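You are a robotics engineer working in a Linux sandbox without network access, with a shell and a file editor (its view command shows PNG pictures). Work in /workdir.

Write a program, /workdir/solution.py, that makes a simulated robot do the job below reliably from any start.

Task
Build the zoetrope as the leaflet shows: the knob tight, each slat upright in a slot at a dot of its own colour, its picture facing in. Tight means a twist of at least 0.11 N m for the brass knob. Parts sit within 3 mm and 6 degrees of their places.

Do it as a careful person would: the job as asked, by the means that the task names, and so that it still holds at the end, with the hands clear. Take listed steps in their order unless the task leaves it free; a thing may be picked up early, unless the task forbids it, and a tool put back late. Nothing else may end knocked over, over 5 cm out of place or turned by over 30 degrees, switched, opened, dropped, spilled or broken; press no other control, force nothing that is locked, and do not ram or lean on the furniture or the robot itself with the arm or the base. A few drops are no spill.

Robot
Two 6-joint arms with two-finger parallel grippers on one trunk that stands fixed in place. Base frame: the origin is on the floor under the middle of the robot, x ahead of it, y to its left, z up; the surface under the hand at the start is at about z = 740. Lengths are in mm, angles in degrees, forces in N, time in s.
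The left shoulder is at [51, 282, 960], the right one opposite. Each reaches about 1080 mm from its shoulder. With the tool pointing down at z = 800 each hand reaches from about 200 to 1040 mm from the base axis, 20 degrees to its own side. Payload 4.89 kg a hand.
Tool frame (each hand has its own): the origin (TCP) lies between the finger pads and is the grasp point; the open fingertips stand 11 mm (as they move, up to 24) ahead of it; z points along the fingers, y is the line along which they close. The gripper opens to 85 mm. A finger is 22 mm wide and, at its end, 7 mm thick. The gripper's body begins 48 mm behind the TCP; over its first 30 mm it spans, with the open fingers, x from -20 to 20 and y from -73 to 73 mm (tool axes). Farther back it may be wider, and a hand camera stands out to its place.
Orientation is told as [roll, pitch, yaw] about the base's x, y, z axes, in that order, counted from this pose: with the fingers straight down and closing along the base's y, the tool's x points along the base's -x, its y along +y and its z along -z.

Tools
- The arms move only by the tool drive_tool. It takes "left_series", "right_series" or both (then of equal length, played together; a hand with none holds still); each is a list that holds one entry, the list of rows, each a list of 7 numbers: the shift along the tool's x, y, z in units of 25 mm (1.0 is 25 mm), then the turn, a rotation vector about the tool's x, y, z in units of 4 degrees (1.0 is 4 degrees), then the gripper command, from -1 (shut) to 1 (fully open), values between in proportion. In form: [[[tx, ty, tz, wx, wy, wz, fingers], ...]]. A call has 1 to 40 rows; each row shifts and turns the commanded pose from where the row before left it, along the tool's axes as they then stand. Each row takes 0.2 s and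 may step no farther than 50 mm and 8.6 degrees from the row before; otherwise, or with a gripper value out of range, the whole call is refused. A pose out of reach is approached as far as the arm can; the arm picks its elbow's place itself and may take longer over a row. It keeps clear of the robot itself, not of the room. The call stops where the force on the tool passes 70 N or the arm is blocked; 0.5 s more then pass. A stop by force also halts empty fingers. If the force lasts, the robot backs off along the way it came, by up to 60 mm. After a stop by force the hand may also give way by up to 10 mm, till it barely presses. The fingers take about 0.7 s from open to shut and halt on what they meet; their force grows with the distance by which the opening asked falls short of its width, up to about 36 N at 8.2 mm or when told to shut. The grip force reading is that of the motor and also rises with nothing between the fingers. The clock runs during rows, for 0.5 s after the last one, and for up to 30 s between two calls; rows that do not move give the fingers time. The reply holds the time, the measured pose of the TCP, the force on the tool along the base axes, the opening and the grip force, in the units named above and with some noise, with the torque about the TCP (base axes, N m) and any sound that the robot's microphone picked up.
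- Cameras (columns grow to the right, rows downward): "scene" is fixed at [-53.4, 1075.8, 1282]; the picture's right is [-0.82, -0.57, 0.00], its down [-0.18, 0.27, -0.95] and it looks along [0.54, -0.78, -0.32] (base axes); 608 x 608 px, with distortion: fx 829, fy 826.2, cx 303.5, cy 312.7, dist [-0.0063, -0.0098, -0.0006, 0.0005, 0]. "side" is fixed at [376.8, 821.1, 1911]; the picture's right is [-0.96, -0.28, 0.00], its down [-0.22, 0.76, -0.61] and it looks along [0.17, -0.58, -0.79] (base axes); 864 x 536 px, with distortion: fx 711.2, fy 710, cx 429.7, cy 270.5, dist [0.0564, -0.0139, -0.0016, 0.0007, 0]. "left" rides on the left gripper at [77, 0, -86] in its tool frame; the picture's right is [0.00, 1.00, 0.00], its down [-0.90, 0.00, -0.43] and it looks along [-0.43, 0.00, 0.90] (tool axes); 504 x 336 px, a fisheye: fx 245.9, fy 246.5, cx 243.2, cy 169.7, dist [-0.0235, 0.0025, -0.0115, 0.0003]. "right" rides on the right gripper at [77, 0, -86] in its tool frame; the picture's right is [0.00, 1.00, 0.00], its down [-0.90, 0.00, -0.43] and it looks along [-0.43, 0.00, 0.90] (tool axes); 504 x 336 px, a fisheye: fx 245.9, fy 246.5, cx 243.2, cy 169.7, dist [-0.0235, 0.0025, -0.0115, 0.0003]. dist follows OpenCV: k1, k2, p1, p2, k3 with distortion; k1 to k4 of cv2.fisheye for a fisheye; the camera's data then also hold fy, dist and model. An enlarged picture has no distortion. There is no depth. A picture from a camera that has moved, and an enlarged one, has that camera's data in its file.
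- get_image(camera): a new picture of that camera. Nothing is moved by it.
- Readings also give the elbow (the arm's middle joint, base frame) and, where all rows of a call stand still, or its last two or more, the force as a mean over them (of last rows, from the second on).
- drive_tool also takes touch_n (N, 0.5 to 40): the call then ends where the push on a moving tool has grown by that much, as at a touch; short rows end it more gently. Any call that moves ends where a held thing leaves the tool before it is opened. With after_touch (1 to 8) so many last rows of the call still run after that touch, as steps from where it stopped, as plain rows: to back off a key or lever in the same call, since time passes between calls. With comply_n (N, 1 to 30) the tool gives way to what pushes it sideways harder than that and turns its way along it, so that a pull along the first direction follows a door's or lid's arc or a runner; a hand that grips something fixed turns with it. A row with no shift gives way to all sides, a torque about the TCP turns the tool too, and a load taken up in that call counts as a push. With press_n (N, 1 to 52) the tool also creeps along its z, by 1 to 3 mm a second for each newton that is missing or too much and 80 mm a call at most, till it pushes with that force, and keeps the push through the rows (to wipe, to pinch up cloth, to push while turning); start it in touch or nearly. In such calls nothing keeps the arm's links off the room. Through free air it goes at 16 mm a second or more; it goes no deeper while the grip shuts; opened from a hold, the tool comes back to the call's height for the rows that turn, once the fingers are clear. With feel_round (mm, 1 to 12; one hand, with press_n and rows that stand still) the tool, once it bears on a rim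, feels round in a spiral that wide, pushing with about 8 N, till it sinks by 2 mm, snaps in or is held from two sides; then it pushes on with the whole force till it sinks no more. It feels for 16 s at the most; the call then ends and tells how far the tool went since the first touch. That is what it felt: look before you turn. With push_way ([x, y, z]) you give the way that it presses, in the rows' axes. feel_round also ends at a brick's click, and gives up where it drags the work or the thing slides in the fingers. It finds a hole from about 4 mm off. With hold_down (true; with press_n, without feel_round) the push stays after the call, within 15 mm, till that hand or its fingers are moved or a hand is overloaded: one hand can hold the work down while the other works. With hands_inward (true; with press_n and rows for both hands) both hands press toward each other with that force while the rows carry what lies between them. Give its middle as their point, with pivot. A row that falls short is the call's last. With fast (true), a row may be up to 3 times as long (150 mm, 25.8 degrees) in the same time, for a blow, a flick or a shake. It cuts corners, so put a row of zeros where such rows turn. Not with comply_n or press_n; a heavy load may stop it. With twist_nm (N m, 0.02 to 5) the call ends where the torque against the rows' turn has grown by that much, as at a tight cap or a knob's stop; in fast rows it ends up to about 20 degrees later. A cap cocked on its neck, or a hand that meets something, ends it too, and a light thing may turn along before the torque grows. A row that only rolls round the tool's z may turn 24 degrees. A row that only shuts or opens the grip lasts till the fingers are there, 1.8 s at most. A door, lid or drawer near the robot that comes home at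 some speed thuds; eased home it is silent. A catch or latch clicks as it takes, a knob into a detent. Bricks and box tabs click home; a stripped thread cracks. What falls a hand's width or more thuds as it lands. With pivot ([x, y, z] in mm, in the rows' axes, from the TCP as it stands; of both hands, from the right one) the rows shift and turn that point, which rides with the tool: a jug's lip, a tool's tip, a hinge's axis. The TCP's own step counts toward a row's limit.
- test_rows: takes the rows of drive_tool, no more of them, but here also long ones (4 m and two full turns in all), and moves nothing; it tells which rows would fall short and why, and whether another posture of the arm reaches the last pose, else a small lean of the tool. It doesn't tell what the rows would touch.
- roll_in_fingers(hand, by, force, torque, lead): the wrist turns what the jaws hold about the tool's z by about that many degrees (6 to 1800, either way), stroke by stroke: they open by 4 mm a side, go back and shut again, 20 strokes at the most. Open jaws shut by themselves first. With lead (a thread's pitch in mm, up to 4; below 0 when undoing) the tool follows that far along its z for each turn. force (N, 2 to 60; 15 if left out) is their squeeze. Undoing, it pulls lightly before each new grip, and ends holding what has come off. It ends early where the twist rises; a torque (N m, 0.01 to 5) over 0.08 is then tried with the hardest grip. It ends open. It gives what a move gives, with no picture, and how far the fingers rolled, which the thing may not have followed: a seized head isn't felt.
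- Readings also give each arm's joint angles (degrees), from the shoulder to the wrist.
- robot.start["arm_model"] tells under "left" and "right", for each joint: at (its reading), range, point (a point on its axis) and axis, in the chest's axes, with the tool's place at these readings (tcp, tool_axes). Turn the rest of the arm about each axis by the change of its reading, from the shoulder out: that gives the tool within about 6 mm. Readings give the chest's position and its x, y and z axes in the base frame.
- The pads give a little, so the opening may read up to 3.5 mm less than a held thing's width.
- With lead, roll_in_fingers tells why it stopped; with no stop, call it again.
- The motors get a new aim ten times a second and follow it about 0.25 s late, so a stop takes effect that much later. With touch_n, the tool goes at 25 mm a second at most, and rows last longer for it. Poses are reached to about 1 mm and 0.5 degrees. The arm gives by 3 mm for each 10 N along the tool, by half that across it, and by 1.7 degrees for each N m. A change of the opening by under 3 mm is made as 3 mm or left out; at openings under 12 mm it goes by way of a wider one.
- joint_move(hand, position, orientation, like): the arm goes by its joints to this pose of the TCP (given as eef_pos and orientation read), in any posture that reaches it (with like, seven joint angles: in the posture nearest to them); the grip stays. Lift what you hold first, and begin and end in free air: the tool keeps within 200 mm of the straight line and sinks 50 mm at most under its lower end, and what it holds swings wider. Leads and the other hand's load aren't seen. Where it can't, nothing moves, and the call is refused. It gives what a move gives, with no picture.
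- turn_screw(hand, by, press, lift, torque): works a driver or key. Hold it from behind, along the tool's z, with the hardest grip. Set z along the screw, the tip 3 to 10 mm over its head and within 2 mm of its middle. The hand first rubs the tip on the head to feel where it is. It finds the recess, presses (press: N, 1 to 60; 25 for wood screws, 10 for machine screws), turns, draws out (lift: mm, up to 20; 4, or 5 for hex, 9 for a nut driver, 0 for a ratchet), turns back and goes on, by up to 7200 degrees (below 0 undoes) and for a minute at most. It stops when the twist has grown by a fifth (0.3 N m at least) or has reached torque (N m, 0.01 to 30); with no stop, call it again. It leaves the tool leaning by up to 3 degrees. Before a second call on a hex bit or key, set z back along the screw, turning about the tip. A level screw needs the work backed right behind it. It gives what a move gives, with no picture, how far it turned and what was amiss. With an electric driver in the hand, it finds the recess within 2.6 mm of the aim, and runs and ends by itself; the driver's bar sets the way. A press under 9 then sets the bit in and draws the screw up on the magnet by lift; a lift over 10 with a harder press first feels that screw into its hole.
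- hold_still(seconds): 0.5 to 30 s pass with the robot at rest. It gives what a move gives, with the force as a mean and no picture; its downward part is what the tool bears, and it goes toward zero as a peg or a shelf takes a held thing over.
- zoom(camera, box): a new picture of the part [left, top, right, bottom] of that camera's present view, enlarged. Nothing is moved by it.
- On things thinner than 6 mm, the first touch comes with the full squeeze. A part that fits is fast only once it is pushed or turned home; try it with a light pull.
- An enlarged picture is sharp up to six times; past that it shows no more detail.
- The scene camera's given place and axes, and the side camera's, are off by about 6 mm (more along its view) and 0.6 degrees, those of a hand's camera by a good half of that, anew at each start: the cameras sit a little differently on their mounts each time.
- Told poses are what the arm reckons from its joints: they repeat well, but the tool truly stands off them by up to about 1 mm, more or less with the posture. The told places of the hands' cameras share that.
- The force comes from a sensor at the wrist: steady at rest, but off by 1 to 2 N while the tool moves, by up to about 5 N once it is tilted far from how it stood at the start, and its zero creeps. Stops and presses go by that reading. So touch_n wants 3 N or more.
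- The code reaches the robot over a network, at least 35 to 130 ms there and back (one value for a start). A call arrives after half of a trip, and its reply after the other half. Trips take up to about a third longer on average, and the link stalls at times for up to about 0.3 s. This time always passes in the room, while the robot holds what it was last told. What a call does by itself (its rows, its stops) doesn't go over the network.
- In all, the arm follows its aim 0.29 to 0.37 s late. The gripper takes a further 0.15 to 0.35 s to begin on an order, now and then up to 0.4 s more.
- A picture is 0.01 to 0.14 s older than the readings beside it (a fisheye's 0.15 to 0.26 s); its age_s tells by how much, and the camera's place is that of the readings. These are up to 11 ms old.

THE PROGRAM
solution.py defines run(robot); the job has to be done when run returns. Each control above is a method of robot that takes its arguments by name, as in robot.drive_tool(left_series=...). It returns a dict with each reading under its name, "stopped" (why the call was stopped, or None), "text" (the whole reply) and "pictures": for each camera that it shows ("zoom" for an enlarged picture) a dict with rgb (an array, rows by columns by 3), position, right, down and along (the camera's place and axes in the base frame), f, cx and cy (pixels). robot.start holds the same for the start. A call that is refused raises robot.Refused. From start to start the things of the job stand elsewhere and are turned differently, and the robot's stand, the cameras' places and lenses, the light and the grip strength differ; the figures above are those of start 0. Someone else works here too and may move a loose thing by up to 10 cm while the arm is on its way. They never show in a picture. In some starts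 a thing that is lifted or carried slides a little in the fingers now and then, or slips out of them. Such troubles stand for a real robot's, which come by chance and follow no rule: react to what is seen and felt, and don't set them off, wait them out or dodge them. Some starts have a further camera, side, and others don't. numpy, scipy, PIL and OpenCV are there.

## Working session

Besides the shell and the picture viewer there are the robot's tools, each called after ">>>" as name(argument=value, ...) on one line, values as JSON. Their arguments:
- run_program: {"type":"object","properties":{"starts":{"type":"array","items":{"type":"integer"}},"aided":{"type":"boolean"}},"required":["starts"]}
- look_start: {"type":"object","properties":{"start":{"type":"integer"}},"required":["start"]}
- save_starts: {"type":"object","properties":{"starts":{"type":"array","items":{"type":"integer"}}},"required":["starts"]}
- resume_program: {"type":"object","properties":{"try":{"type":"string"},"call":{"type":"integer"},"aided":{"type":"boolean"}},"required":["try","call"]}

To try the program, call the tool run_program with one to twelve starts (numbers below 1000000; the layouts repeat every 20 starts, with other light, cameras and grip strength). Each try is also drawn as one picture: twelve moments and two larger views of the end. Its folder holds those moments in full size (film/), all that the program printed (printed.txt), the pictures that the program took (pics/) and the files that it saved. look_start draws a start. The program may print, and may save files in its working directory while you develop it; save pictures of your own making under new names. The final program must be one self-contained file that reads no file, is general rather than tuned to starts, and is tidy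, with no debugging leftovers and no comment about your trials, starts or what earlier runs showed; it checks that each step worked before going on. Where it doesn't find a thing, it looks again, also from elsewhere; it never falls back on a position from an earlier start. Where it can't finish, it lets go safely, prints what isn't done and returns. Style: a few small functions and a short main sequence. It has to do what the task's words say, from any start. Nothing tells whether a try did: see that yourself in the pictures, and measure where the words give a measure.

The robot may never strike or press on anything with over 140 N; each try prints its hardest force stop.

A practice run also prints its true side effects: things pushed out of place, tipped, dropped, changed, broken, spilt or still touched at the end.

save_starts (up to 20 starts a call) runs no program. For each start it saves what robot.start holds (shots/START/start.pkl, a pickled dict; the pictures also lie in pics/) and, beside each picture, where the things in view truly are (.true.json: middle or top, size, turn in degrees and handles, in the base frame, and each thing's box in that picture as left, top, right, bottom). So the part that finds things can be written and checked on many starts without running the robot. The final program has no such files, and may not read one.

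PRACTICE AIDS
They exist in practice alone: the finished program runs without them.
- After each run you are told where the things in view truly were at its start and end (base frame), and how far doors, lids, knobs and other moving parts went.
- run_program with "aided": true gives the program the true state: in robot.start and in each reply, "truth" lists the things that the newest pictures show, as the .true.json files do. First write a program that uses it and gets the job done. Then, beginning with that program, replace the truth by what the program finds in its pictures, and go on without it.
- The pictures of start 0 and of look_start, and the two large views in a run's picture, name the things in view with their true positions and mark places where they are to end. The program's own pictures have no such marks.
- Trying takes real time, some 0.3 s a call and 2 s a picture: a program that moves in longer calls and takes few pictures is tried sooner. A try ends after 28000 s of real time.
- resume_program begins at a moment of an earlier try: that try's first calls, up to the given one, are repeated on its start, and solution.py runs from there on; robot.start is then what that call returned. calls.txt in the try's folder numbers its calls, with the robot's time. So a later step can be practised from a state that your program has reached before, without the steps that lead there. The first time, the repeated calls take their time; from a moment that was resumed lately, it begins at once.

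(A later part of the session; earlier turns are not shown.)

```bash
cd /workdir && cat dev/src/40_bench.py dev/src/50_handle.py
```

```text
# ---------------------------------------------------------------- finding things

OVERHEAD, ASLANT, FROM_HIGH_UP = np.array([[77.0, 0, 160], [-45, 0, 165], [-70, 0, 270]])
RING_VIEWS = [(45, 0), (-45, 0), (110, 0), (-110, 0), (0, 0)]
SLAT_VIEWS = [(30, 0), (-30, 0), (0, -10)]
CALIBRATION_VIEWS = [((77, 0, 160), 0, 0), ((77, 0, 160), 80, 0), ((77, 0, 160), 160, 0), ((77, 0, 160), -80, 0),
                     ((77, 0, 290), -40, 0), ((77, 0, 160), 0, -30), ((0, 0, 190), 120, 25), ((30, 70, 160), 0, 0),
                     ((0, 0, 170), -70, -25)]
KIT = {BASE: 1, DISC: 1, SLAT: 12, BEARING: 2, WASHER: 1, KNOB: 1, COLLAR: 1}


@dataclass(eq=False)
class Part:
    kind: Kind
    pose: Pose
    colour: str = ""

    def __str__(self):
        return f"{self.colour} {self.kind.name}".strip()

    @property
    def middle(self):
        return self.kind.middle(self.pose)

    @property
    def body(self):
        return self.pose(self.kind.body)

    @property
    def fallen(self):
        return self.kind in FALLEN_SLATS.values()


class Bench:
    """The two hands and what they have seen."""

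    def __init__(self, robot):
        self.left, self.right = Hand(robot, "left"), Hand(robot, "right")
        self.mat = MAT_GUESS
        self.loose = dict(KIT)    # how many parts of each kind are still to be fitted
        self.parts = []           # where they were seen
        self.strays = []          # places where a missing part may have come to lie
        self.fixtures = []        # points of the base and of empty holders
        self.spindle = None       # its tip
        self.slots = None
        self.filled = set()
        self.surveys = 0

    def other(self, hand):
        return self.right if hand is self.left else self.left

    def use(self, hand):
        """Gives this hand the room."""
        self.other(hand).park()
        return hand

    def nearer(self, place):
        return self.left if place[1] > self.spindle[1] else self.right

    def on_axis(self, height):
        """The place in the spindle at this height over the mat."""
        return at_height(self.spindle, self.mat + height)

    def photograph(self):
        """Pictures of the whole table, each time from other places."""
        shift, pictures = [(0, 0), (-45, 55), (25, -60)][self.surveys % 3], []
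        self.surveys += 1
        for hand, columns in ((self.left, (330, 80)), (self.right, (-420, -170))):
            self.use(hand).grip(85)
            for y, xs in zip(columns, ((450, 620, 790), (790, 620, 450))):
                for x in xs:
                    hand.travel(hand.drawn_in(Pose(np.array([x + shift[0], y + shift[1], 1080.0]), tool())))
                    pictures.append(hand.zoom([125, 25, 361, 215]))
        return pictures

    def places(self, *heights):
        """A grid at these heights over the mat: over the whole table until the base is found, then round that."""
        if self.spindle is None:
            return block(range(280, 1050, 56), range(-720, 620, 56), self.mat + np.array(heights))
        return self.on_axis(0) + block(range(-224, 200, 56), range(-476, 477, 56), heights)

    def survey(self, pictures):
        """Looks for all the loose parts, as they stand in the kit."""
        self.parts = []
        solids = self.fixtures[:1]
        if not self.loose[DISC]:
            solids.append(turned_shape((DISC_RADIUS, -55), (SLOT_RING + 3, 28), at=self.spindle))
        for kind, count in self.loose.items():
            found = search(pictures, kind, self.places(kind.stands + kind.height / 2), solids) if count else []
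            self.parts += [Part(kind, pose, slat_colour(picture, pose) if kind is SLAT else "")
                           for pose, picture in found[:count]]
            solids += [pose(kind.body) for pose, _ in found[:count] if kind is not SLAT]
        dbg("survey", *[f"\n     {p} {np.round(p.pose.place)} {p.pose.tilt:.0f}" for p in self.parts])  #dbg

    def seek_stray(self, pictures, kind, colour):
        """Looks for a part that may have fallen, on to the mat or on to something."""
        kind = FALLEN_SLATS.get(colour, kind)
        solids = [turned_shape((15, -80), (15, 10), at=self.spindle)]
        solids += [self.slots[index](CORNERS) for index in self.filled if SLOT_COLOURS[index] == colour]
        found = search(pictures, kind, self.places(8, 45), solids, colour)
        self.strays = [Part(kind, pose, colour) for pose, _ in found[:5]]
        dbg("strays", *[f"\n     {p} {np.round(p.middle)} {p.pose.tilt:.0f}" for p in self.strays])  #dbg

    def known(self, kind, colour=""):
        """The likeliest place of such a part. If none is left, looks the table over again."""
        def candidates():
            return [part for part in self.parts + self.strays if (part.colour == colour if colour else part.kind is kind)]

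        if not candidates():
            pictures = self.photograph()
            self.survey(pictures)
            if self.spindle is not None:
                self.seek_stray(pictures, kind, colour)
        if not candidates():
            raise Trouble(f"no {Part(kind, None, colour)} is in sight")
        return candidates()[0]

    def forget(self, part):
        self.parts, self.strays = ([other for other in parts if other is not part] for parts in (self.parts, self.strays))

    def obstacles(self):
        solids = self.fixtures + [other.body for other in self.parts]
        if not self.loose[DISC]:
            solids.append(self.on_axis(STACK[2][1] - DISC.height) + DISC.body)
        if not self.loose[KNOB]:
            solids.append(self.on_axis(STACK[-1][1]) + KNOB.body)
        return np.concatenate(solids + [self.slots[index](SLAT.body) for index in self.filled])


def view_of(hand, part, margin, offset, yaw=0.0, pitch=0.0):
    """A picture of a part; a standing slat is looked at from the front."""
    front = bearing_of(-part.pose.axes[:, 0]) if part.kind is SLAT else 0.0
    place = at_height(part.middle, max(part.middle[2], MAT_GUESS))
    return hand.view(place, part.kind.radius + margin, offset, front + yaw, pitch)


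def confirm(hand, part):
    """Checks from a safe height that the part is what and where it was thought to be."""
    for yaw in (0, 50, -50):
        picture = view_of(hand, part, 32, FROM_HIGH_UP, yaw)
        quality, pose = spot([picture], part.kind, part.kind.postures(part.middle), 22)
        dbg("confirm", part, part.kind.middle(pose), quality)  #dbg
        if quality > 0.6 and (not part.colour or slat_colour(picture, pose) == part.colour):
            part.pose = pose
            return True
    return False


def measure(hand, part):
    """Makes the part's pose exact from two views that agree."""
    pictures = []
    for yaw, pitch in SLAT_VIEWS if part.kind is SLAT else RING_VIEWS:
        picture = view_of(hand, part, 22, ASLANT, yaw, pitch)
        for earlier in pictures:
            quality, pose = spot([earlier, picture], part.kind, [part.pose] + part.kind.postures(part.middle), 20)
            dbg("measure", part, part.kind.middle(pose), "tilt", pose.tilt, quality)  #dbg
            if quality > 0.6:
                part.pose = pose
                return True
        pictures.append(picture)
    return False


def calibrate(hand, part):
    """Works out the part's pose and how the camera sits on the hand, both from the same pictures."""
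    kind, edges = part.kind, []
    for offset, yaw, pitch in CALIBRATION_VIEWS:
        picture = view_of(hand, part, 16, offset, yaw, pitch)
        quality, pose = spot([picture], kind, [part.pose], 14)
        if quality > 0.6:
            edges.append(find_edges(picture, kind, pose, 0.8))
    if len(edges) < len(CALIBRATION_VIEWS) - 2:
        return False
    for _ in range(2):
        pose, camera_error = solve(edges, part.pose, [10, 10, 10, kind.leans, kind.leans, 5], camera_free=True)
        edges = [find_edges(seen.picture, kind, pose, 0.8) for seen in edges]
    dbg("calibrate", part, pose.place, "tilt", pose.tilt, np.array([seen.quality(pose) for seen in edges]), camera_error)  #dbg
    if min(seen.quality(pose) for seen in edges) < 0.55:
        return False
    part.pose, hand.camera_error = pose, camera_error
    return True


def examine(bench, hand, part, closely=measure):
    """Finds the part's exact pose; a part that is not there stays forgotten."""
    bench.forget(part)
    if not (confirm(hand, part) and closely(hand, part)):
        raise Trouble(f"the {part} is not where it was seen")
    if part.kind is SLAT and abs(part.pose.place[2] - bench.mat) < 3 and part.pose.tilt < 7:
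        part.pose = part.pose.at(bench.mat)
    bench.parts.insert(0, part)


def find_base(bench):
    base = bench.known(BASE)
    bench.forget(base)
    bench.loose[BASE] = 0
    bench.fixtures = [base.body]
    bench.spindle = base.pose([0, 0, SPINDLE_TOP])


def calibrate_on(bench, hand, kind):
    """Calibrates this hand's camera; a bearing on its peg tells the height of the mat as well."""
    part = bench.known(kind)
    examine(bench, bench.use(hand), part, calibrate)
    if kind is BEARING:
        bench.mat = part.pose.place[2] - BEARING.stands
        bench.spindle = bench.on_axis(SPINDLE_TOP)


def find_spindle(bench, hand):
    """The tip of the spindle as this hand's camera sees it from straight above."""
    for yaw in (0, 60, -60):
        picture = hand.view(bench.spindle, 18, OVERHEAD - 50 * Z, yaw)
        guess = matches([picture], SPINDLE, [upright(bench.spindle)], 9)[0][1]
        quality, pose = fit([picture], SPINDLE, guess, [3, 3, 0, 0, 0, 0])
        dbg("spindle", hand.side, pose.place, quality)  #dbg
        if quality > 0.7:
            bench.spindle = pose.place
            return
    raise Trouble("the tip of the spindle is not in sight")


def look_at_disc(bench, hand):
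    """Finds the slots of the disc on the spindle, in the same order each time, and checks the filled ones."""
    middle = bench.on_axis(STACK[2][1] - DISC.height / 2)
    picture = hand.view(middle + 25 * Z, 118, (55, 0, 190))
    guess = matches([picture], DISC, DISC.postures(middle), 6)[0][1]
    quality, disc = fit([picture], DISC, guess, [3, 3, 0.3, 0, 0, 3])
    dbg("disc", hand.side, disc.place, bearing_of(disc.axes[:, 0]), quality)  #dbg
    if quality < 0.5:
        raise Trouble("the disc's dots are not in sight")
    slots, last = slots_of(picture, disc.at(guess.place[2])), bench.slots
    if last and apart(slots[0].place, last[0].place) > apart(slots[6].place, last[0].place):
        slots = slots[6:] + slots[:6]
    bench.slots, bench.filled = slots, {index for index in bench.filled if slot_is_filled(picture, slots, index)}
    bench.loose[SLAT] = len(slots) - len(bench.filled)
    dbg("filled", sorted(bench.filled))  #dbg
# ---------------------------------------------------------------- taking and carrying

NUDGES = sorted(((2.2 * x, 2.2 * y, 0) for x in range(-2, 3) for y in range(-2, 3) if abs(x * y) < 4), key=np.linalg.norm)
CLEAR_PLACE, CLEAR_YAW = 160 * spokes(155), 65.0


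def grasps(part):
    """Ways to take a part: (tool pose, the part's pose in the tool, its width between the fingers)."""
    kind, pose = part.kind, part.pose
    if part.fallen:
        return [(grasp, grasp.inverse() @ pose, width) for grasp, width in pinches(part)]
    if pose.tilt < 45:
        holds = [Pose((kind.tips + fingertips(kind.width)) * Z, tool(yaw))
                 for yaw in ((90, -90) if kind is SLAT else range(0, 360, 15))]
        return [(pose @ hold, hold.inverse(), kind.width) for hold in holds]
    found = []
    for yaw in bearing_of(pose.axes[:, 2]) + np.array([0, 180]):
        aslant = tool(yaw, 45)
        grasp = Pose(part.middle - aslant[:, 2] * (fingertips(kind.width) - 1.5), aslant)
        found.append((grasp, grasp.inverse() @ kind.posed(part.middle, *facing([yaw], 90)), kind.width))
    return found


def pinches(part):
    """Tool poses that take a fallen slat across or by its ends, each with the width between the fingers."""
    across, ends = min(part.pose.axes.T[:2], key=lambda axis: abs(axis[2])), part.pose.axes[:, 2]
    ways = [(across, block([-1.5, 1.5], [-17, 17], [along])) for along in range(15, 64, 12)]
    if abs(ends[2]) < 0.4:
        ways.append((ends, CORNERS))
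    for (closing, section), yaw, lean in itertools.product(ways, (90, -90), (0, 20, -20)):
        points, axes = part.pose(section), tool(bearing_of(closing) + yaw, lean)
        tips = at_height(points.mean(0), max(points[:, 2].min() - 4, points[:, 2].max() - 16))
        width = np.ptp(points @ axes[:, 1])
        yield Pose(tips - axes[:, 2] * fingertips(width), axes), width


def hand_over(pose):
    """The pose from which the hand goes down slowly: its fingertips are still above the slats."""
    return pose.at(max(pose.place[2] + 55, MAT_GUESS + 160))


def best_grasp(bench, hand, part, suits):
    """The roomiest and most upright way to take the part that suits what follows."""
    points, options = np.concatenate([bench.obstacles()] + [part.body] * part.fallen), []
    for grasp, held, width in grasps(part):
        room = min(gripper_clearance(grasp.raised(by), min(width + FINGER_ROOM, 85), points) for by in (0, 25, 50))
        awkward = (abs(hand.wrist(grasp)) / 60 + 30 * abs(grasp.axes[2, 1]) + 10 * abs(grasp.axes[2, 0])
                   + width / 20 + abs(part.kind.middle(held)[0]) / 12)
        if room > -1 and hand.reaches(hand_over(grasp)) and suits(held):
            options.append((min(room, 8) - awkward, grasp, held, width))
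    if not options:
        raise Trouble(f"the {hand.side} hand has no way to take the {part}")
    dbg("take", part, "merit %.1f" % max(o[0] for o in options), "of", len(options))  #dbg
    return max(options, key=lambda option: option[0])[1:]


def grab(bench, hand, part, suits):
    """Goes down on to the part by feel, shuts the fingers and checks that it is between them."""
    bench.forget(part)
    grasp, held, width = best_grasp(bench, hand, part, suits)
    kind, opening = part.kind, min(width + FINGER_ROOM, 85)
    dbg("grasp", grasp.place, "yaw", yaw_of(grasp.axes), "lean", 180 - grasp.tilt, "width", float(width))  #dbg
    hand.grip(opening)
    hand.travel(hand_over(grasp))
    touched = hand.descend(grasp)
    if hand.pose.place[2] < grasp.place[2] + (10 if part.fallen else 5):
        if touched:
            hand.back_off(fingertips(width) - fingertips(opening) + 0.2)
        hand.grip(0)
        if kind.width - 2 < hand.gap < width + 2:
            held = hand.pose.inverse() @ grasp @ held
            hand.held = Part(kind, kind.posed(kind.middle(held) * [1, 0, 1], held.axes), part.colour)
            hand.taken_at = hand.pose
            note_held(hand, "gripped")  #dbg
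            return
        hand.grip(opening)
    hand.back_off(30)
    raise Trouble(f"the fingers missed the {part}")


def take(bench, hand, part, suits):
    """Lifts a part out of its holder or off its peg; a fallen slat is first drawn out from under the disc."""
    grab(bench, hand, part, suits)
    if part.kind is SLAT and part.pose.place[2] == bench.mat:
        bench.fixtures.append(part.pose(HOLDER))
    under = DISC_RADIUS + 6 - min(apart(point, bench.spindle) for point in part.body)
    if part.fallen and under > 0 and part.middle[2] < bench.mat + 45:
        outward = spokes(bearing_of(part.middle - bench.spindle))
        hand.move(Pose(hand.aim.place + under * outward + 6 * Z, hand.aim.axes), step=5)
    hand.rise(18, step=5)
    hand.move(hand.above(hand.aim, TRAVEL_Z))
    note_held(hand, "lifted")  #dbg


def lower_into(hand, entrance, depth, enough):
    """Lowers the held part by feel into or on to its seat; where it lands on the rim, it tries beside that place.

    At the tool pose `entrance` the part's foot is level with the rim; it has gone in once it is `enough` lower.
    If it has slid in the fingers, the highest landing tells where the rim is.
    """
    def now():
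        return entrance.place[2] - hand.pose.place[2]

    def sink(nudge):
        goal = Pose(entrance.place + turn(yaw_of(entrance.axes) * Z) @ nudge - depth * Z, entrance.axes)
        if sunk or hand.stopped:
            hand.back_off(now() - min([*sunk.values(), now()]) + 15)
            hand.move(goal.at(hand.aim.place[2]))
        for _ in range(2):
            touched = hand.feel(Pose(at_height(hand.aim.place, goal.place[2]), goal.axes), 1.2, comply_n=2)
            if not touched or now() > max(enough, depth - 10):
                break
        dbg("sunk", hand.held, nudge, now(), "of", depth, "moved", hand.pose.place[:2] - goal.place[:2])  #dbg
        sunk[nudge] = now()
        return sunk[nudge] > enough + min(0, *sunk.values())

    sunk = {}
    hand.feel(entrance.raised(9), 5)
    for nudge in NUDGES:
        if sink(nudge):
            return
        deepest = max(sunk, key=sunk.get)
        if sunk[deepest] > enough + min(0, *sunk.values()) and sink(deepest):
            return
    hand.back_off(25)
    raise Trouble(f"the {hand.held} did not go into its place")


def put_back(bench, hand):
    """Lowers what the hand holds, by feel, to where it was taken from."""
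    try:
        bench.use(hand).travel(hand.above(hand.taken_at, TRAVEL_Z))
        if not hand.feel(hand.taken_at.raised(12), 5):
            hand.feel(hand.taken_at.raised(-5), 1.2, comply_n=2)
    except Trouble as trouble:
        print("While putting a part back:", trouble)
    if hand.held:
        bench.parts.insert(0, Part(hand.held.kind, hand.taken_at @ hand.held.pose, hand.held.colour))
        hand.let_go()
    hand.back_off(30)


def lay_out(bench, part):
    """Moves a fallen slat to the clear place in front of the base; the hand leans so that it comes to lie flat."""
    hand = bench.use(bench.nearer(part.middle))
    examine(bench, hand, part)
    take(bench, hand, part, lambda held: True)
    place, axes = bench.on_axis(0) + CLEAR_PLACE, tool(CLEAR_YAW - 90 * (hand.gap > 60), 0, -12)
    goal = Pose(place - axes @ hand.held.middle, axes)
    hand.travel(hand_over(goal))
    hand.descend(goal)
    hand.back_off(3)
    hand.let_go()
    hand.rise(40, step=8)
    part.pose = part.kind.posed(place, *facing([CLEAR_YAW], 90))


def pass_upright(bench, part, suits):
    """The left hand takes a laid-out slat by its edges, near its foot, and holds it upright for the right one."""
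    giver, taker = bench.use(bench.left), bench.right
    examine(bench, giver, part)
    picture = view_of(giver, part, 12, OVERHEAD)
    _, pose = spot([picture], part.kind, [part.pose], 3)
    part.pose = part.kind.posed(part.middle, right_way_round(picture, part.kind, pose))
    if abs(part.pose.axes[2, 0]) < 0.97:
        raise Trouble(f"the {part} does not lie flat")
    take(bench, giver, part, lambda held: held.axes[0, 2] < -0.98 and held.place[0] < 20)
    giver.travel(Pose(bench.on_axis(250) - 130 * X, tool(-45, -90)))
    grab(bench, taker, Part(SLAT, giver.pose @ giver.held.pose, part.colour), suits)
    taker.taken_at = upright(part.middle) @ taker.held.pose.inverse()
    giver.let_go()
    giver.move(giver.aim.nudged([0, 0, -70, 0, 0, 0]), step=10)
    giver.park()
```

```bash
cd /workdir && cat dev/src/60_build.py; cat dev/build.py dev/t_inject.py dev/dbg.py dev/verdict.py
```

```text
# ---------------------------------------------------------------- the steps

TIGHT, TWIST_ASKED = 0.11, 0.17


def on_spindle(bench, hand, held):
    """A tool pose within reach that has the held part upright with its foot at the spindle's tip, or None."""
    poses = [upright(bench.spindle, yaw) @ held.inverse() for yaw in range(0, 360, 15)]
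    return min((pose for pose in poses if hand.reaches(pose.raised(60))), key=lambda pose: abs(hand.wrist(pose)),
               default=None)


def bring_to_spindle(bench, kind, depth, enough):
    """Fetches a part and lowers it on to the spindle; the hand still holds it, unless it has slipped out."""
    part = bench.known(kind)
    hand = bench.use(bench.nearer(part.pose.place))
    find_spindle(bench, hand)
    examine(bench, hand, part)
    try:
        take(bench, hand, part, lambda held: on_spindle(bench, hand, held))
        entrance = on_spindle(bench, hand, hand.held.pose)
        hand.travel(entrance.raised(20))
        lower_into(hand, entrance, depth if part.pose.tilt < 45 else 16, enough)
    except Slipped as trouble:
        print("Checking whether it fell on to the spindle:", trouble)
    return hand


def feel_top(bench, hand, gap, top):
    """Feels with the fingertips beside the spindle how far the stack stands over this height."""
    wanted = Pose(bench.on_axis(top + fingertips(gap)), tool(hand.heading(bench.spindle)))
    hand.rise(30, step=8)
    hand.travel(wanted.at(bench.spindle[2] + 50))
    hand.grip(gap)
    touched = hand.feel(wanted.raised(-7), 3)
    dbg("felt top", hand.pose.place[2] - wanted.place[2], touched)  #dbg
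    return hand.pose.place[2] - wanted.place[2] if touched else -np.inf


def thread(bench, kind, top):
    """Puts a ring on the spindle; gives the hand that now rests on it and how far it still has to go down."""
    depth = min(SPINDLE_TOP - (top - kind.height) + 3, 44 + fingertips(kind.width) + kind.tips)
    hand = bring_to_spindle(bench, kind, depth, 6)
    if hand.held:
        hand.let_go()
    off = feel_top(bench, hand, 34 if kind is DISC else 13, top)
    if off < -3:
        hand.back_off(20)
        raise Trouble(f"the {kind.name} is not on the spindle")
    bench.loose[kind] -= 1
    return hand, off


def press_home(hand, kind, off):
    """Bearings are push fits; the other rings are pressed only if they hang."""
    seated = hand.pose.place[2] - off
    for _ in range(4):
        if kind is BEARING or off > 1.5:
            hand.drive(hand.rest(12), press_n=50 if kind is BEARING else 30)
            off = hand.pose.place[2] - seated
            dbg("pressed", kind.name, off, hand.force)  #dbg
        if off < 1.5:
            break
    hand.back_off(18)
    if abs(off) > 2.5:
        raise Trouble(f"the {kind.name} is not seated: its top is {off:.0f} mm off")


def set_knob(bench):
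    hand = bring_to_spindle(bench, KNOB, 9, 2)
    if not hand.held and feel_top(bench, hand, 0, SPINDLE_TOP + 5) < 0:
        hand.back_off(20)
        raise Trouble("the knob is not on the spindle")
    if not hand.held:
        hand.back_off(10)
        hand.grip(KNOB.width + FINGER_ROOM)
        hand.feel(hand.aim.at(bench.spindle[2] - 3 + KNOB.tips + fingertips(KNOB.width)), 3)
    hand.held = None
    bench.loose[KNOB] = 0
    return hand


def screw_down(bench, hand):
    """Rolls the knob down its thread until the twist rises."""
    grasp = Pose(at_height(hand.pose.place, bench.spindle[2] - 3 + KNOB.tips + fingertips(KNOB.width)),
                 tool(hand.heading(bench.spindle)))
    lowest, rolled = bench.mat + STACK[-1][1] + KNOB.tips + fingertips(KNOB.width), 0.0
    for _ in range(7):
        reply = hand.call("roll_in_fingers", hand=hand.side, by=600, force=25, torque=TWIST_ASKED, lead=THREAD_PITCH)
        hand.read(reply)
        rolled += reply["fingers rolled"]
        dbg("rolled", rolled, hand.pose.place[2] - lowest, hand.stopped)  #dbg
        risen = hand.stopped and "twist" in hand.stopped
        hand.aim, hand.fingers = hand.pose, (KNOB.width + FINGER_ROOM) / 42.5 - 1
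        hand.move(grasp.at(max(grasp.place[2] - rolled / 360 * THREAD_PITCH, lowest)))
        if risen and rolled > 1200:
            return


def twist(hand):
    """Turns the knob on a little with the hardest grip; gives the greatest twist that it took."""
    unloaded, twists = hand.torque[2], []
    hand.grip(0)
    while len(twists) < 8 and max(twists, default=0) < TWIST_ASKED + 0.02:
        hand.move(Pose(hand.aim.place, turn(-1.5 * Z) @ hand.aim.axes))
        twists.append(hand.torque[2] - unloaded)
    dbg("twists", unloaded, np.array(twists))  #dbg
    hand.grip(KNOB.width + FINGER_ROOM)
    return max(twists)


def tighten(bench, hand):
    """Gives what is amiss with the knob, if anything."""
    screw_down(bench, hand)
    tight = any(twist(hand) > TIGHT + 0.04 for _ in range(4))
    off = feel_top(bench, hand, 0, STACK[-1][1] + KNOB.height - 2)
    hand.back_off(20)
    return [] if tight and abs(off) < 2.5 else ["the knob is not screwed down tight"]


def turn_disc(bench, hand, by):
    """Takes the disc by its hub and turns it on its bearings."""
    grasp = Pose(bench.on_axis(STACK[2][1] - 13 + fingertips(DISC.width)), tool(hand.heading(bench.spindle) - by / 2))
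    hand.grip(DISC.width + FINGER_ROOM)
    hand.travel(grasp.raised(70))
    if not hand.feel(grasp, 4):
        hand.grip(DISC.width - 3)
        hand.move(Pose(grasp.place, turn(by * Z) @ grasp.axes))
        hand.grip(DISC.width + FINGER_ROOM)
        bench.slots = [spun(bench, slot, by) for slot in bench.slots]
    hand.back_off(70)


def spun(bench, slot, by):
    return upright(bench.spindle, by) @ upright(bench.spindle).inverse() @ slot


def at_mouth(slot, held):
    return (slot @ held.inverse()).raised(SLOT_MOUTH - SLOT_FLOOR)


def insert_slat(bench, index):
    """Fetches a slat of this slot's colour and stands it in the slot; turns the disc if that is out of reach."""
    if index in bench.filled:
        return
    part = bench.known(SLAT, SLOT_COLOURS[index])
    if part.fallen:
        lay_out(bench, part)
    hand = bench.use(bench.right if part.fallen else bench.nearer(part.middle))
    look_at_disc(bench, hand)

    def suits(held, by=0):
        return hand.reaches(at_mouth(spun(bench, bench.slots[index], by), held).at(TRAVEL_Z - 15))

    holds = [held for _, held, _ in grasps(Part(SLAT, upright(part.middle)))]
    by = min((by for by in range(-165, 166, 15) if (all if part.fallen else any)(suits(held, by) for held in holds)), key=abs)
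    if by:
        turn_disc(bench, hand, by + 15 * np.sign(by))
        look_at_disc(bench, hand)
    try:
        if part.fallen:
            pass_upright(bench, part, suits)
        else:
            examine(bench, hand, part)
            take(bench, hand, part, suits)
        entrance = at_mouth(bench.slots[index], hand.held.pose)
        hand.travel(hand.above(entrance, TRAVEL_Z))
        lower_into(hand, entrance, 22, 5.5)
    except Slipped:
        below = min(part.pose, bench.slots[index], key=lambda pose: apart(pose.place, hand.pose.place))
        bench.parts.insert(0, Part(SLAT, below, part.colour))
        raise
    hand.let_go()
    bench.filled.add(index)
    hand.rise(50, step=8)
    note_placed(hand, part, bench.slots[index])  #dbg
    look_at_disc(bench, hand)
    if index not in bench.filled:
        raise Trouble(f"the {part} does not stand in its slot")


def insist(bench, step, *arguments):
    """Tries a step several times; after a failure the hands put back what they hold."""
    for tries_left in reversed(range(7)):
        try:
            return step(bench, *arguments)
        except Trouble as trouble:
            dbg("TROUBLE", step.__name__, trouble)  #dbg
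            for hand in (bench.left, bench.right):
                if hand.held:
                    put_back(bench, hand)
            if not tries_left:
                raise


def fill_slots(bench):
    """Gives the slats that are still missing; one that cannot be had now is tried again after the others."""
    for index in list(range(12)) * 3:
        try:
            insist(bench, insert_slat, index)
        except Trouble as trouble:
            print("Leaving a slot for later:", trouble)
    return [f"one {colour} slat is not in its slot" for index, colour in enumerate(SLOT_COLOURS) if index not in bench.filled]


def build(bench):
    """Gives what is amiss."""
    insist(bench, find_base)
    insist(bench, calibrate_on, bench.left, BEARING)
    insist(bench, calibrate_on, bench.right, DISC)
    for kind, top in STACK:
        hand, off = insist(bench, thread, kind, top)
        press_home(hand, kind, off)
    return tighten(bench, insist(bench, set_knob)) + fill_slots(bench)


def run(robot):
    bench = Bench(robot)
    try:
        amiss = build(bench)
    except Trouble as trouble:
        amiss = [f"{trouble}, so the later steps were left out"]
    finally:  #dbg
        dump(truth=robot.start.get("truth"))  #dbg
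    print("Not done: " + "; ".join(amiss) if amiss else "The zoetrope is built.")
    for hand in (bench.left, bench.right):
        try:
            hand.park()
        except Trouble as trouble:
            print("While clearing the hands:", trouble)
import sys,glob
final='--final' in sys.argv
extra=[a for a in sys.argv[1:] if not a.startswith('--')]
src=''
for f in sorted(glob.glob('/workdir/dev/src/*.py')): src+=open(f).read().rstrip('\n')+'\n\n\n'
src=src.rstrip('\n')+'\n'
if final: src=''.join(l for l in src.splitlines(True) if not l.rstrip().endswith('#dbg'))
else:
    open('/workdir/dev/lib.py','w').write(src+'\ndef dbg(*a): pass\ndef note_fit(*a): pass\n')
    src+='\n'+open('/workdir/dev/dbg.py').read()
    for f in extra: src+='\n'+open(f).read()
open('/workdir/solution.py','w').write(src)
# dev only: lets go of things on purpose to exercise the recovery
_drive=Hand.drive; _INJ=dict(rng=None,part=None,left=None,n=0)
P_RING,P_SLAT=0.08,0.17
def _inject(self,rows,**o):
    I=_INJ
    if I['rng'] is None: I['rng']=np.random.default_rng(int(abs(self.robot.start['pictures']['left']['position'][0]*1000+self.robot.start['pictures']['left']['f']*977)))
    if self.held is not None and self.held is not I['part']:
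        I['part']=self.held; k=self.held.kind
        p=P_SLAT if k is SLAT and self.pose.place[2]<900 else P_RING if k in (COLLAR,BEARING,WASHER,KNOB) else 0
        I['left']=int(I['rng'].integers(12,24)) if I['rng'].random()<p else None
    if self.held is not None and I['left'] is not None and not o:
        if I['left']<len(rows):
            k=I['left']; I['left']=None
            if k: _drive(self,rows[:k])
            w=self.held.kind.width; dbg('INJECT drop',self.held,self.pose.place)
            self.robot.drive_tool(**{self.side+'_series':[[[0.0]*6+[(w+8)/42.5-1]]]})
            return _drive(self,self.rest(5))
        I['left']-=len(rows)
    return _drive(self,rows,**o)
Hand.drive=_inject
import pickle as _pickle, sys as _sys, json as _json
_LOG=open('debug.txt','w'); _PICS=[]; _TRUTH=[None]; _TIME=[0]
def dbg(*a):
    _LOG.write('%.1f '%_TIME[0]+' '.join(str(np.round(x,2)) if isinstance(x,(np.ndarray,float)) else str(x) for x in a)+'\n'); _LOG.flush()
_CALL=['']
def note_call(h,rows,o): _CALL[0]='%d rows %s'%(len(rows),o or '')
def note_reply(h,r):
    _TIME[0]=r['time']
    if r.get('truth'): _TRUTH[0]=r['truth']
    if not r.get('pictures'):
        dbg('   .',h.side[0],_CALL[0],r[h.side+'_eef_pos'],r[h.side+'_orientation'],'gap',h.gap,'F',r[h.side+'_force'],'T',r[h.side+'_wrist_torque'],(h.stopped or '')[:110], '|'.join(l for l in r['text'].split('\n') if not l.startswith(('left','right','chest','time','stopped')))[:300])
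    _CALL[0]=''
def keep(p):
    f=_sys._getframe(2); names=[]
    while f and len(names)<5: names.append(f.f_code.co_name); f=f.f_back
    p.n=len(_PICS)
    _PICS.append(dict(tag='<'.join(names),side=p.hand.side,jpg=cv2.imencode('.png',p.rgb)[1],f=p.focal,middle=p.middle,told=(p.told.place,p.told.axes),tool=(p.tool.place,p.tool.axes),gap=p.gap,err=np.array(p.hand.camera_error),truth=_TRUTH[0],time=_TIME[0]))
    dbg('   pic',p.n,_PICS[-1]['tag']); return p
def dump(**k): _pickle.dump(dict(pics=_PICS,**k),open('log.pkl','wb'))
def note_truth(r):
    if r.get('truth'): _TRUTH[0]=r['truth']
def note_fit(pictures,kind,pose,edges):
    for p,e in zip(pictures,edges): _PICS[p.n].setdefault('fits',[]).append((kind.name,pose.place,pose.axes,e.quality(pose)))
_AIDED=[None]
def _truth(hand,name,near):
    if not hand.robot.start.get('truth'): return None
    T=[t for t in hand.robot.get_image(camera=hand.side)['truth'] if name in t['name']]
    t=min(T,key=lambda t:np.linalg.norm(np.array(t['centre'])-near),default=None)
    return t
def note_held(hand,tag):
    p=hand.held; m=p.kind.middle(hand.pose@p.pose); t=_truth(hand,(p.colour+" "+p.kind.name.split()[-1]).strip(),m)
    if t: dbg('HELD',tag,t['name'],'off',hand.pose.inverse()(t['centre'])-p.kind.middle(p.pose),'tilt',t['tilt'],'gap',hand.gap)
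def note_placed(hand,part,slot):
    t=_truth(hand,part.colour+' slat',SLAT.middle(slot))
    if t: dbg('PLACED',t['name'],'off',slot.inverse()(t['centre'])-[0,0,39],'tilt',t['tilt'])
# judges runs from the last truth in their logs (aided runs only)
import sys,glob,re
for r in sorted(glob.glob('/workdir/runs/%s*'%sys.argv[1])):
    t=open(r+'/debug.txt').read().split('\n'); print(r.split('/')[-1],t[-2].split()[0])
    last=None
    for l in t:
        if re.search('INJECT|TROUBLE|DOUBT|right way|fallen slat merit',l):
            l=re.sub(r'\s+',' ',l).replace('TROUBLE ','').replace('insert_slat ','').replace('the ','')[:90]; key=l.split(' ',1)[1]
            if key!=last: print('   ',l)
            last=key
```

```bash
cd /workdir && ls runs | tail -30
```

```text
017_start32
017_start36
017_start38
018_start0
019_start29
019_start32
019_start36
019_start38
020_start41
020_start42
020_start43
020_start45
020_start46
020_start47
020_start48
020_start50
020_start51
020_start53
020_start55
020_start59
021_start24
021_start25
022_start24
022_start25
022_start32
022_start49
022_start56
022_start60
022_start62
022_start67
```

```bash
cd /workdir && python dev/verdict.py 022_start24; python dev/verdict.py 022_start49; python dev/verdict.py 022_start25
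```

```text
022_start24 3948.5
    204.2 thread collar is not where it was seen
    651.1 INJECT drop knob [ 591.8 -109.6 976. ]
    899.9 INJECT drop red slat [ 668.3 -111.5 974.5]
    905.5 red slat slipped out of fingers
    1213.5 INJECT drop blue slat [705.2 242.5 974.7]
    1219.3 blue slat slipped out of fingers
    1256.6 INJECT drop blue slat [666.3 129.3 975.2]
    1262.7 blue slat slipped out of fingers
    1279.8 blue slat is not where it was seen
    1738.4 take blue fallen slat merit -0.8 of 7
    1808.1 right way round -0.06423859 0.3324343 94.5 253.5
    1808.1 take blue fallen slat merit -4.5 of 1
    1853.7 drive_tool was refused: row 13 steps farther than a row can; nothing moved
    1887.0 blue slat is not where it was seen
    1901.7 blue fallen slat is not where it was seen
    2002.9 take blue fallen slat merit -4.5 of 3
    2039.5 blue fallen slat slipped out of fingers
    2053.1 blue fallen slat is not where it was seen
    2094.7 INJECT drop purple slat [ 577.2 -215.2 974.7]
    2100.6 purple slat slipped out of fingers
    2121.7 purple slat is not where it was seen
    2184.9 take purple fallen slat merit 3.5 of 11
    2261.1 right way round 0.19532506 0.27922642 96.5 251.0
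    2261.1 take purple fallen slat merit -1.1 of 1
    2308.9 fingers missed purple slat
    2374.6 take purple fallen slat merit -0.8 of 33
    2399.0 fingers missed purple fallen slat
    2416.9 purple fallen slat is not where it was seen
    2526.3 take purple fallen slat merit 0.7 of 32
    2618.8 right way round 0.31272313 0.14021349 97.0 250.5
    2618.8 take purple fallen slat merit -6.9 of 1
    2642.6 purple fallen slat slipped out of fingers
    2731.1 blue fallen slat is not where it was seen
    3037.5 purple slat is not where it was seen
    3052.5 purple fallen slat is not where it was seen
    3073.1 take purple fallen slat merit 2.2 of 25
    3149.4 right way round 0.25608784 0.20822728 97.0 251.5
    3149.4 take purple fallen slat merit -0.8 of 1
    3169.0 left hand did not get to [437. -67. 975.]
    3218.7 purple fallen slat is not where it was seen
    3409.8 blue fallen slat is not where it was seen
    3696.6 purple fallen slat is not where it was seen
    3779.4 purple slat is not where it was seen
    3814.6 purple fallen slat is not where it was seen
022_start49 2814.7
    455.1 INJECT drop bearing [589.7 -61.2 894.3]
    579.5 set_knob fingers missed knob
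    910.4 red slat slipped out of fingers
    1237.9 blue slat slipped out of fingers
    1255.9 blue slat is not where it was seen
    1294.2 INJECT drop blue slat [693.7 259.5 975.4]
    1300.3 blue slat slipped out of fingers
    1318.7 blue slat is not where it was seen
    1781.1 take blue fallen slat merit -0.7 of 6
    1807.6 left hand did not get to [445. 9. 909.]
    1827.2 blue fallen slat is not where it was seen
    1941.3 blue slat is not where it was seen
    1955.2 left hand has no way to take blue fallen slat
    2033.2 blue fallen slat is not where it was seen
    2121.1 left hand has no way to take blue fallen slat
    2140.2 blue fallen slat is not where it was seen
    2211.3 take blue fallen slat merit -5.9 of 1
    2290.4 right way round 0.32718426 -0.06771856 71.5 228.5
    2290.4 take blue fallen slat merit -3.4 of 1
    2338.6 drive_tool was refused: row 12 steps farther than a row can; nothing moved
    2373.7 blue slat is not where it was seen
    2388.9 blue fallen slat is not where it was seen
    2481.0 right hand has no way to take blue slat
    2499.0 take blue fallen slat merit -6.8 of 6
    2561.6 right way round 0.3670866 -0.035436884 62.0 208.5
    2561.6 left hand has no way to take blue fallen slat
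    2580.4 blue fallen slat is not where it was seen
    2652.8 take blue fallen slat merit -0.5 of 10
    2725.8 right way round 0.34573638 -0.03179735 61.5 206.5
    2725.8 take blue fallen slat merit -3.9 of 1
    2774.7 drive_tool was refused: row 12 steps farther than a row can; nothing moved
    2809.7 blue slat is not where it was seen
022_start25 5907.8
    1027.2 INJECT drop yellow slat [789.2 55. 974.4]
    1033.3 yellow slat slipped out of fingers
    1059.2 yellow slat is not where it was seen
    1105.4 INJECT drop yellow slat [884.9 221.8 973.5]
    1112.2 yellow slat slipped out of fingers
    1130.3 yellow slat is not where it was seen
    1239.6 fingers missed yellow slat
    1257.9 yellow slat is not where it was seen
    1380.0 INJECT drop blue slat [858.1 250.8 974.7]
    1386.5 blue slat slipped out of fingers
    1404.5 blue slat is not where it was seen
    1621.0 fingers missed red slat
    1641.2 red fallen slat is not where it was seen
    2044.9 orange slat did not go into its place
    3101.0 INJECT drop orange slat [810.7 318.4 974.8]
    3107.3 orange slat slipped out of fingers
    3132.4 orange slat is not where it was seen
    3162.3 fingers missed yellow slat
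    3184.4 yellow slat is not where it was seen
    3279.5 left hand has no way to take yellow slat
    3299.4 yellow slat is not where it was seen
    3337.2 yellow fallen slat is not where it was seen
    3561.6 blue slat is not where it was seen
    3633.9 take blue fallen slat merit -2.6 of 6
    3736.5 right way round -0.0472471 0.3436064 70.5 64.0
    3736.5 take blue fallen slat merit -4.2 of 1
    3752.6 fingers missed blue fallen slat
    3767.5 blue fallen slat is not where it was seen
    3878.2 take blue fallen slat merit -0.4 of 22
    3979.5 right way round -0.043287 0.35188603 63.0 60.0
    3979.5 take blue fallen slat merit -2.8 of 1
    4211.0 fingers missed yellow slat
    4227.5 yellow slat is not where it was seen
    4339.4 fingers missed yellow slat
    4357.4 yellow slat is not where it was seen
    4420.0 yellow fallen slat is not where it was seen
    4712.6 orange slat is not where it was seen
    4793.4 orange fallen slat is not where it was seen
    4854.8 take orange fallen slat merit -0.1 of 20
    4877.2 fingers missed orange fallen slat
    4892.6 take orange fallen slat merit 5.1 of 36
    4917.6 fingers missed orange fallen slat
    5009.1 yellow slat is not where it was seen
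    5066.2 take yellow fallen slat merit 4.6 of 10
    5141.7 right way round 0.72861254 0.48970205 66.5 58.5
    5141.7 take yellow fallen slat merit -4.1 of 1
    5275.2 yellow fallen slat is not where it was seen
    5501.9 yellow slat is not where it was seen
    5566.8 yellow fallen slat is not where it was seen
    5700.6 orange slat is not where it was seen
    5755.3 orange fallen slat is not where it was seen
    5833.4 take orange fallen slat merit 5.1 of 36
    5852.8 fingers missed orange fallen slat
    5900.9 orange fallen slat is not where it was seen
```

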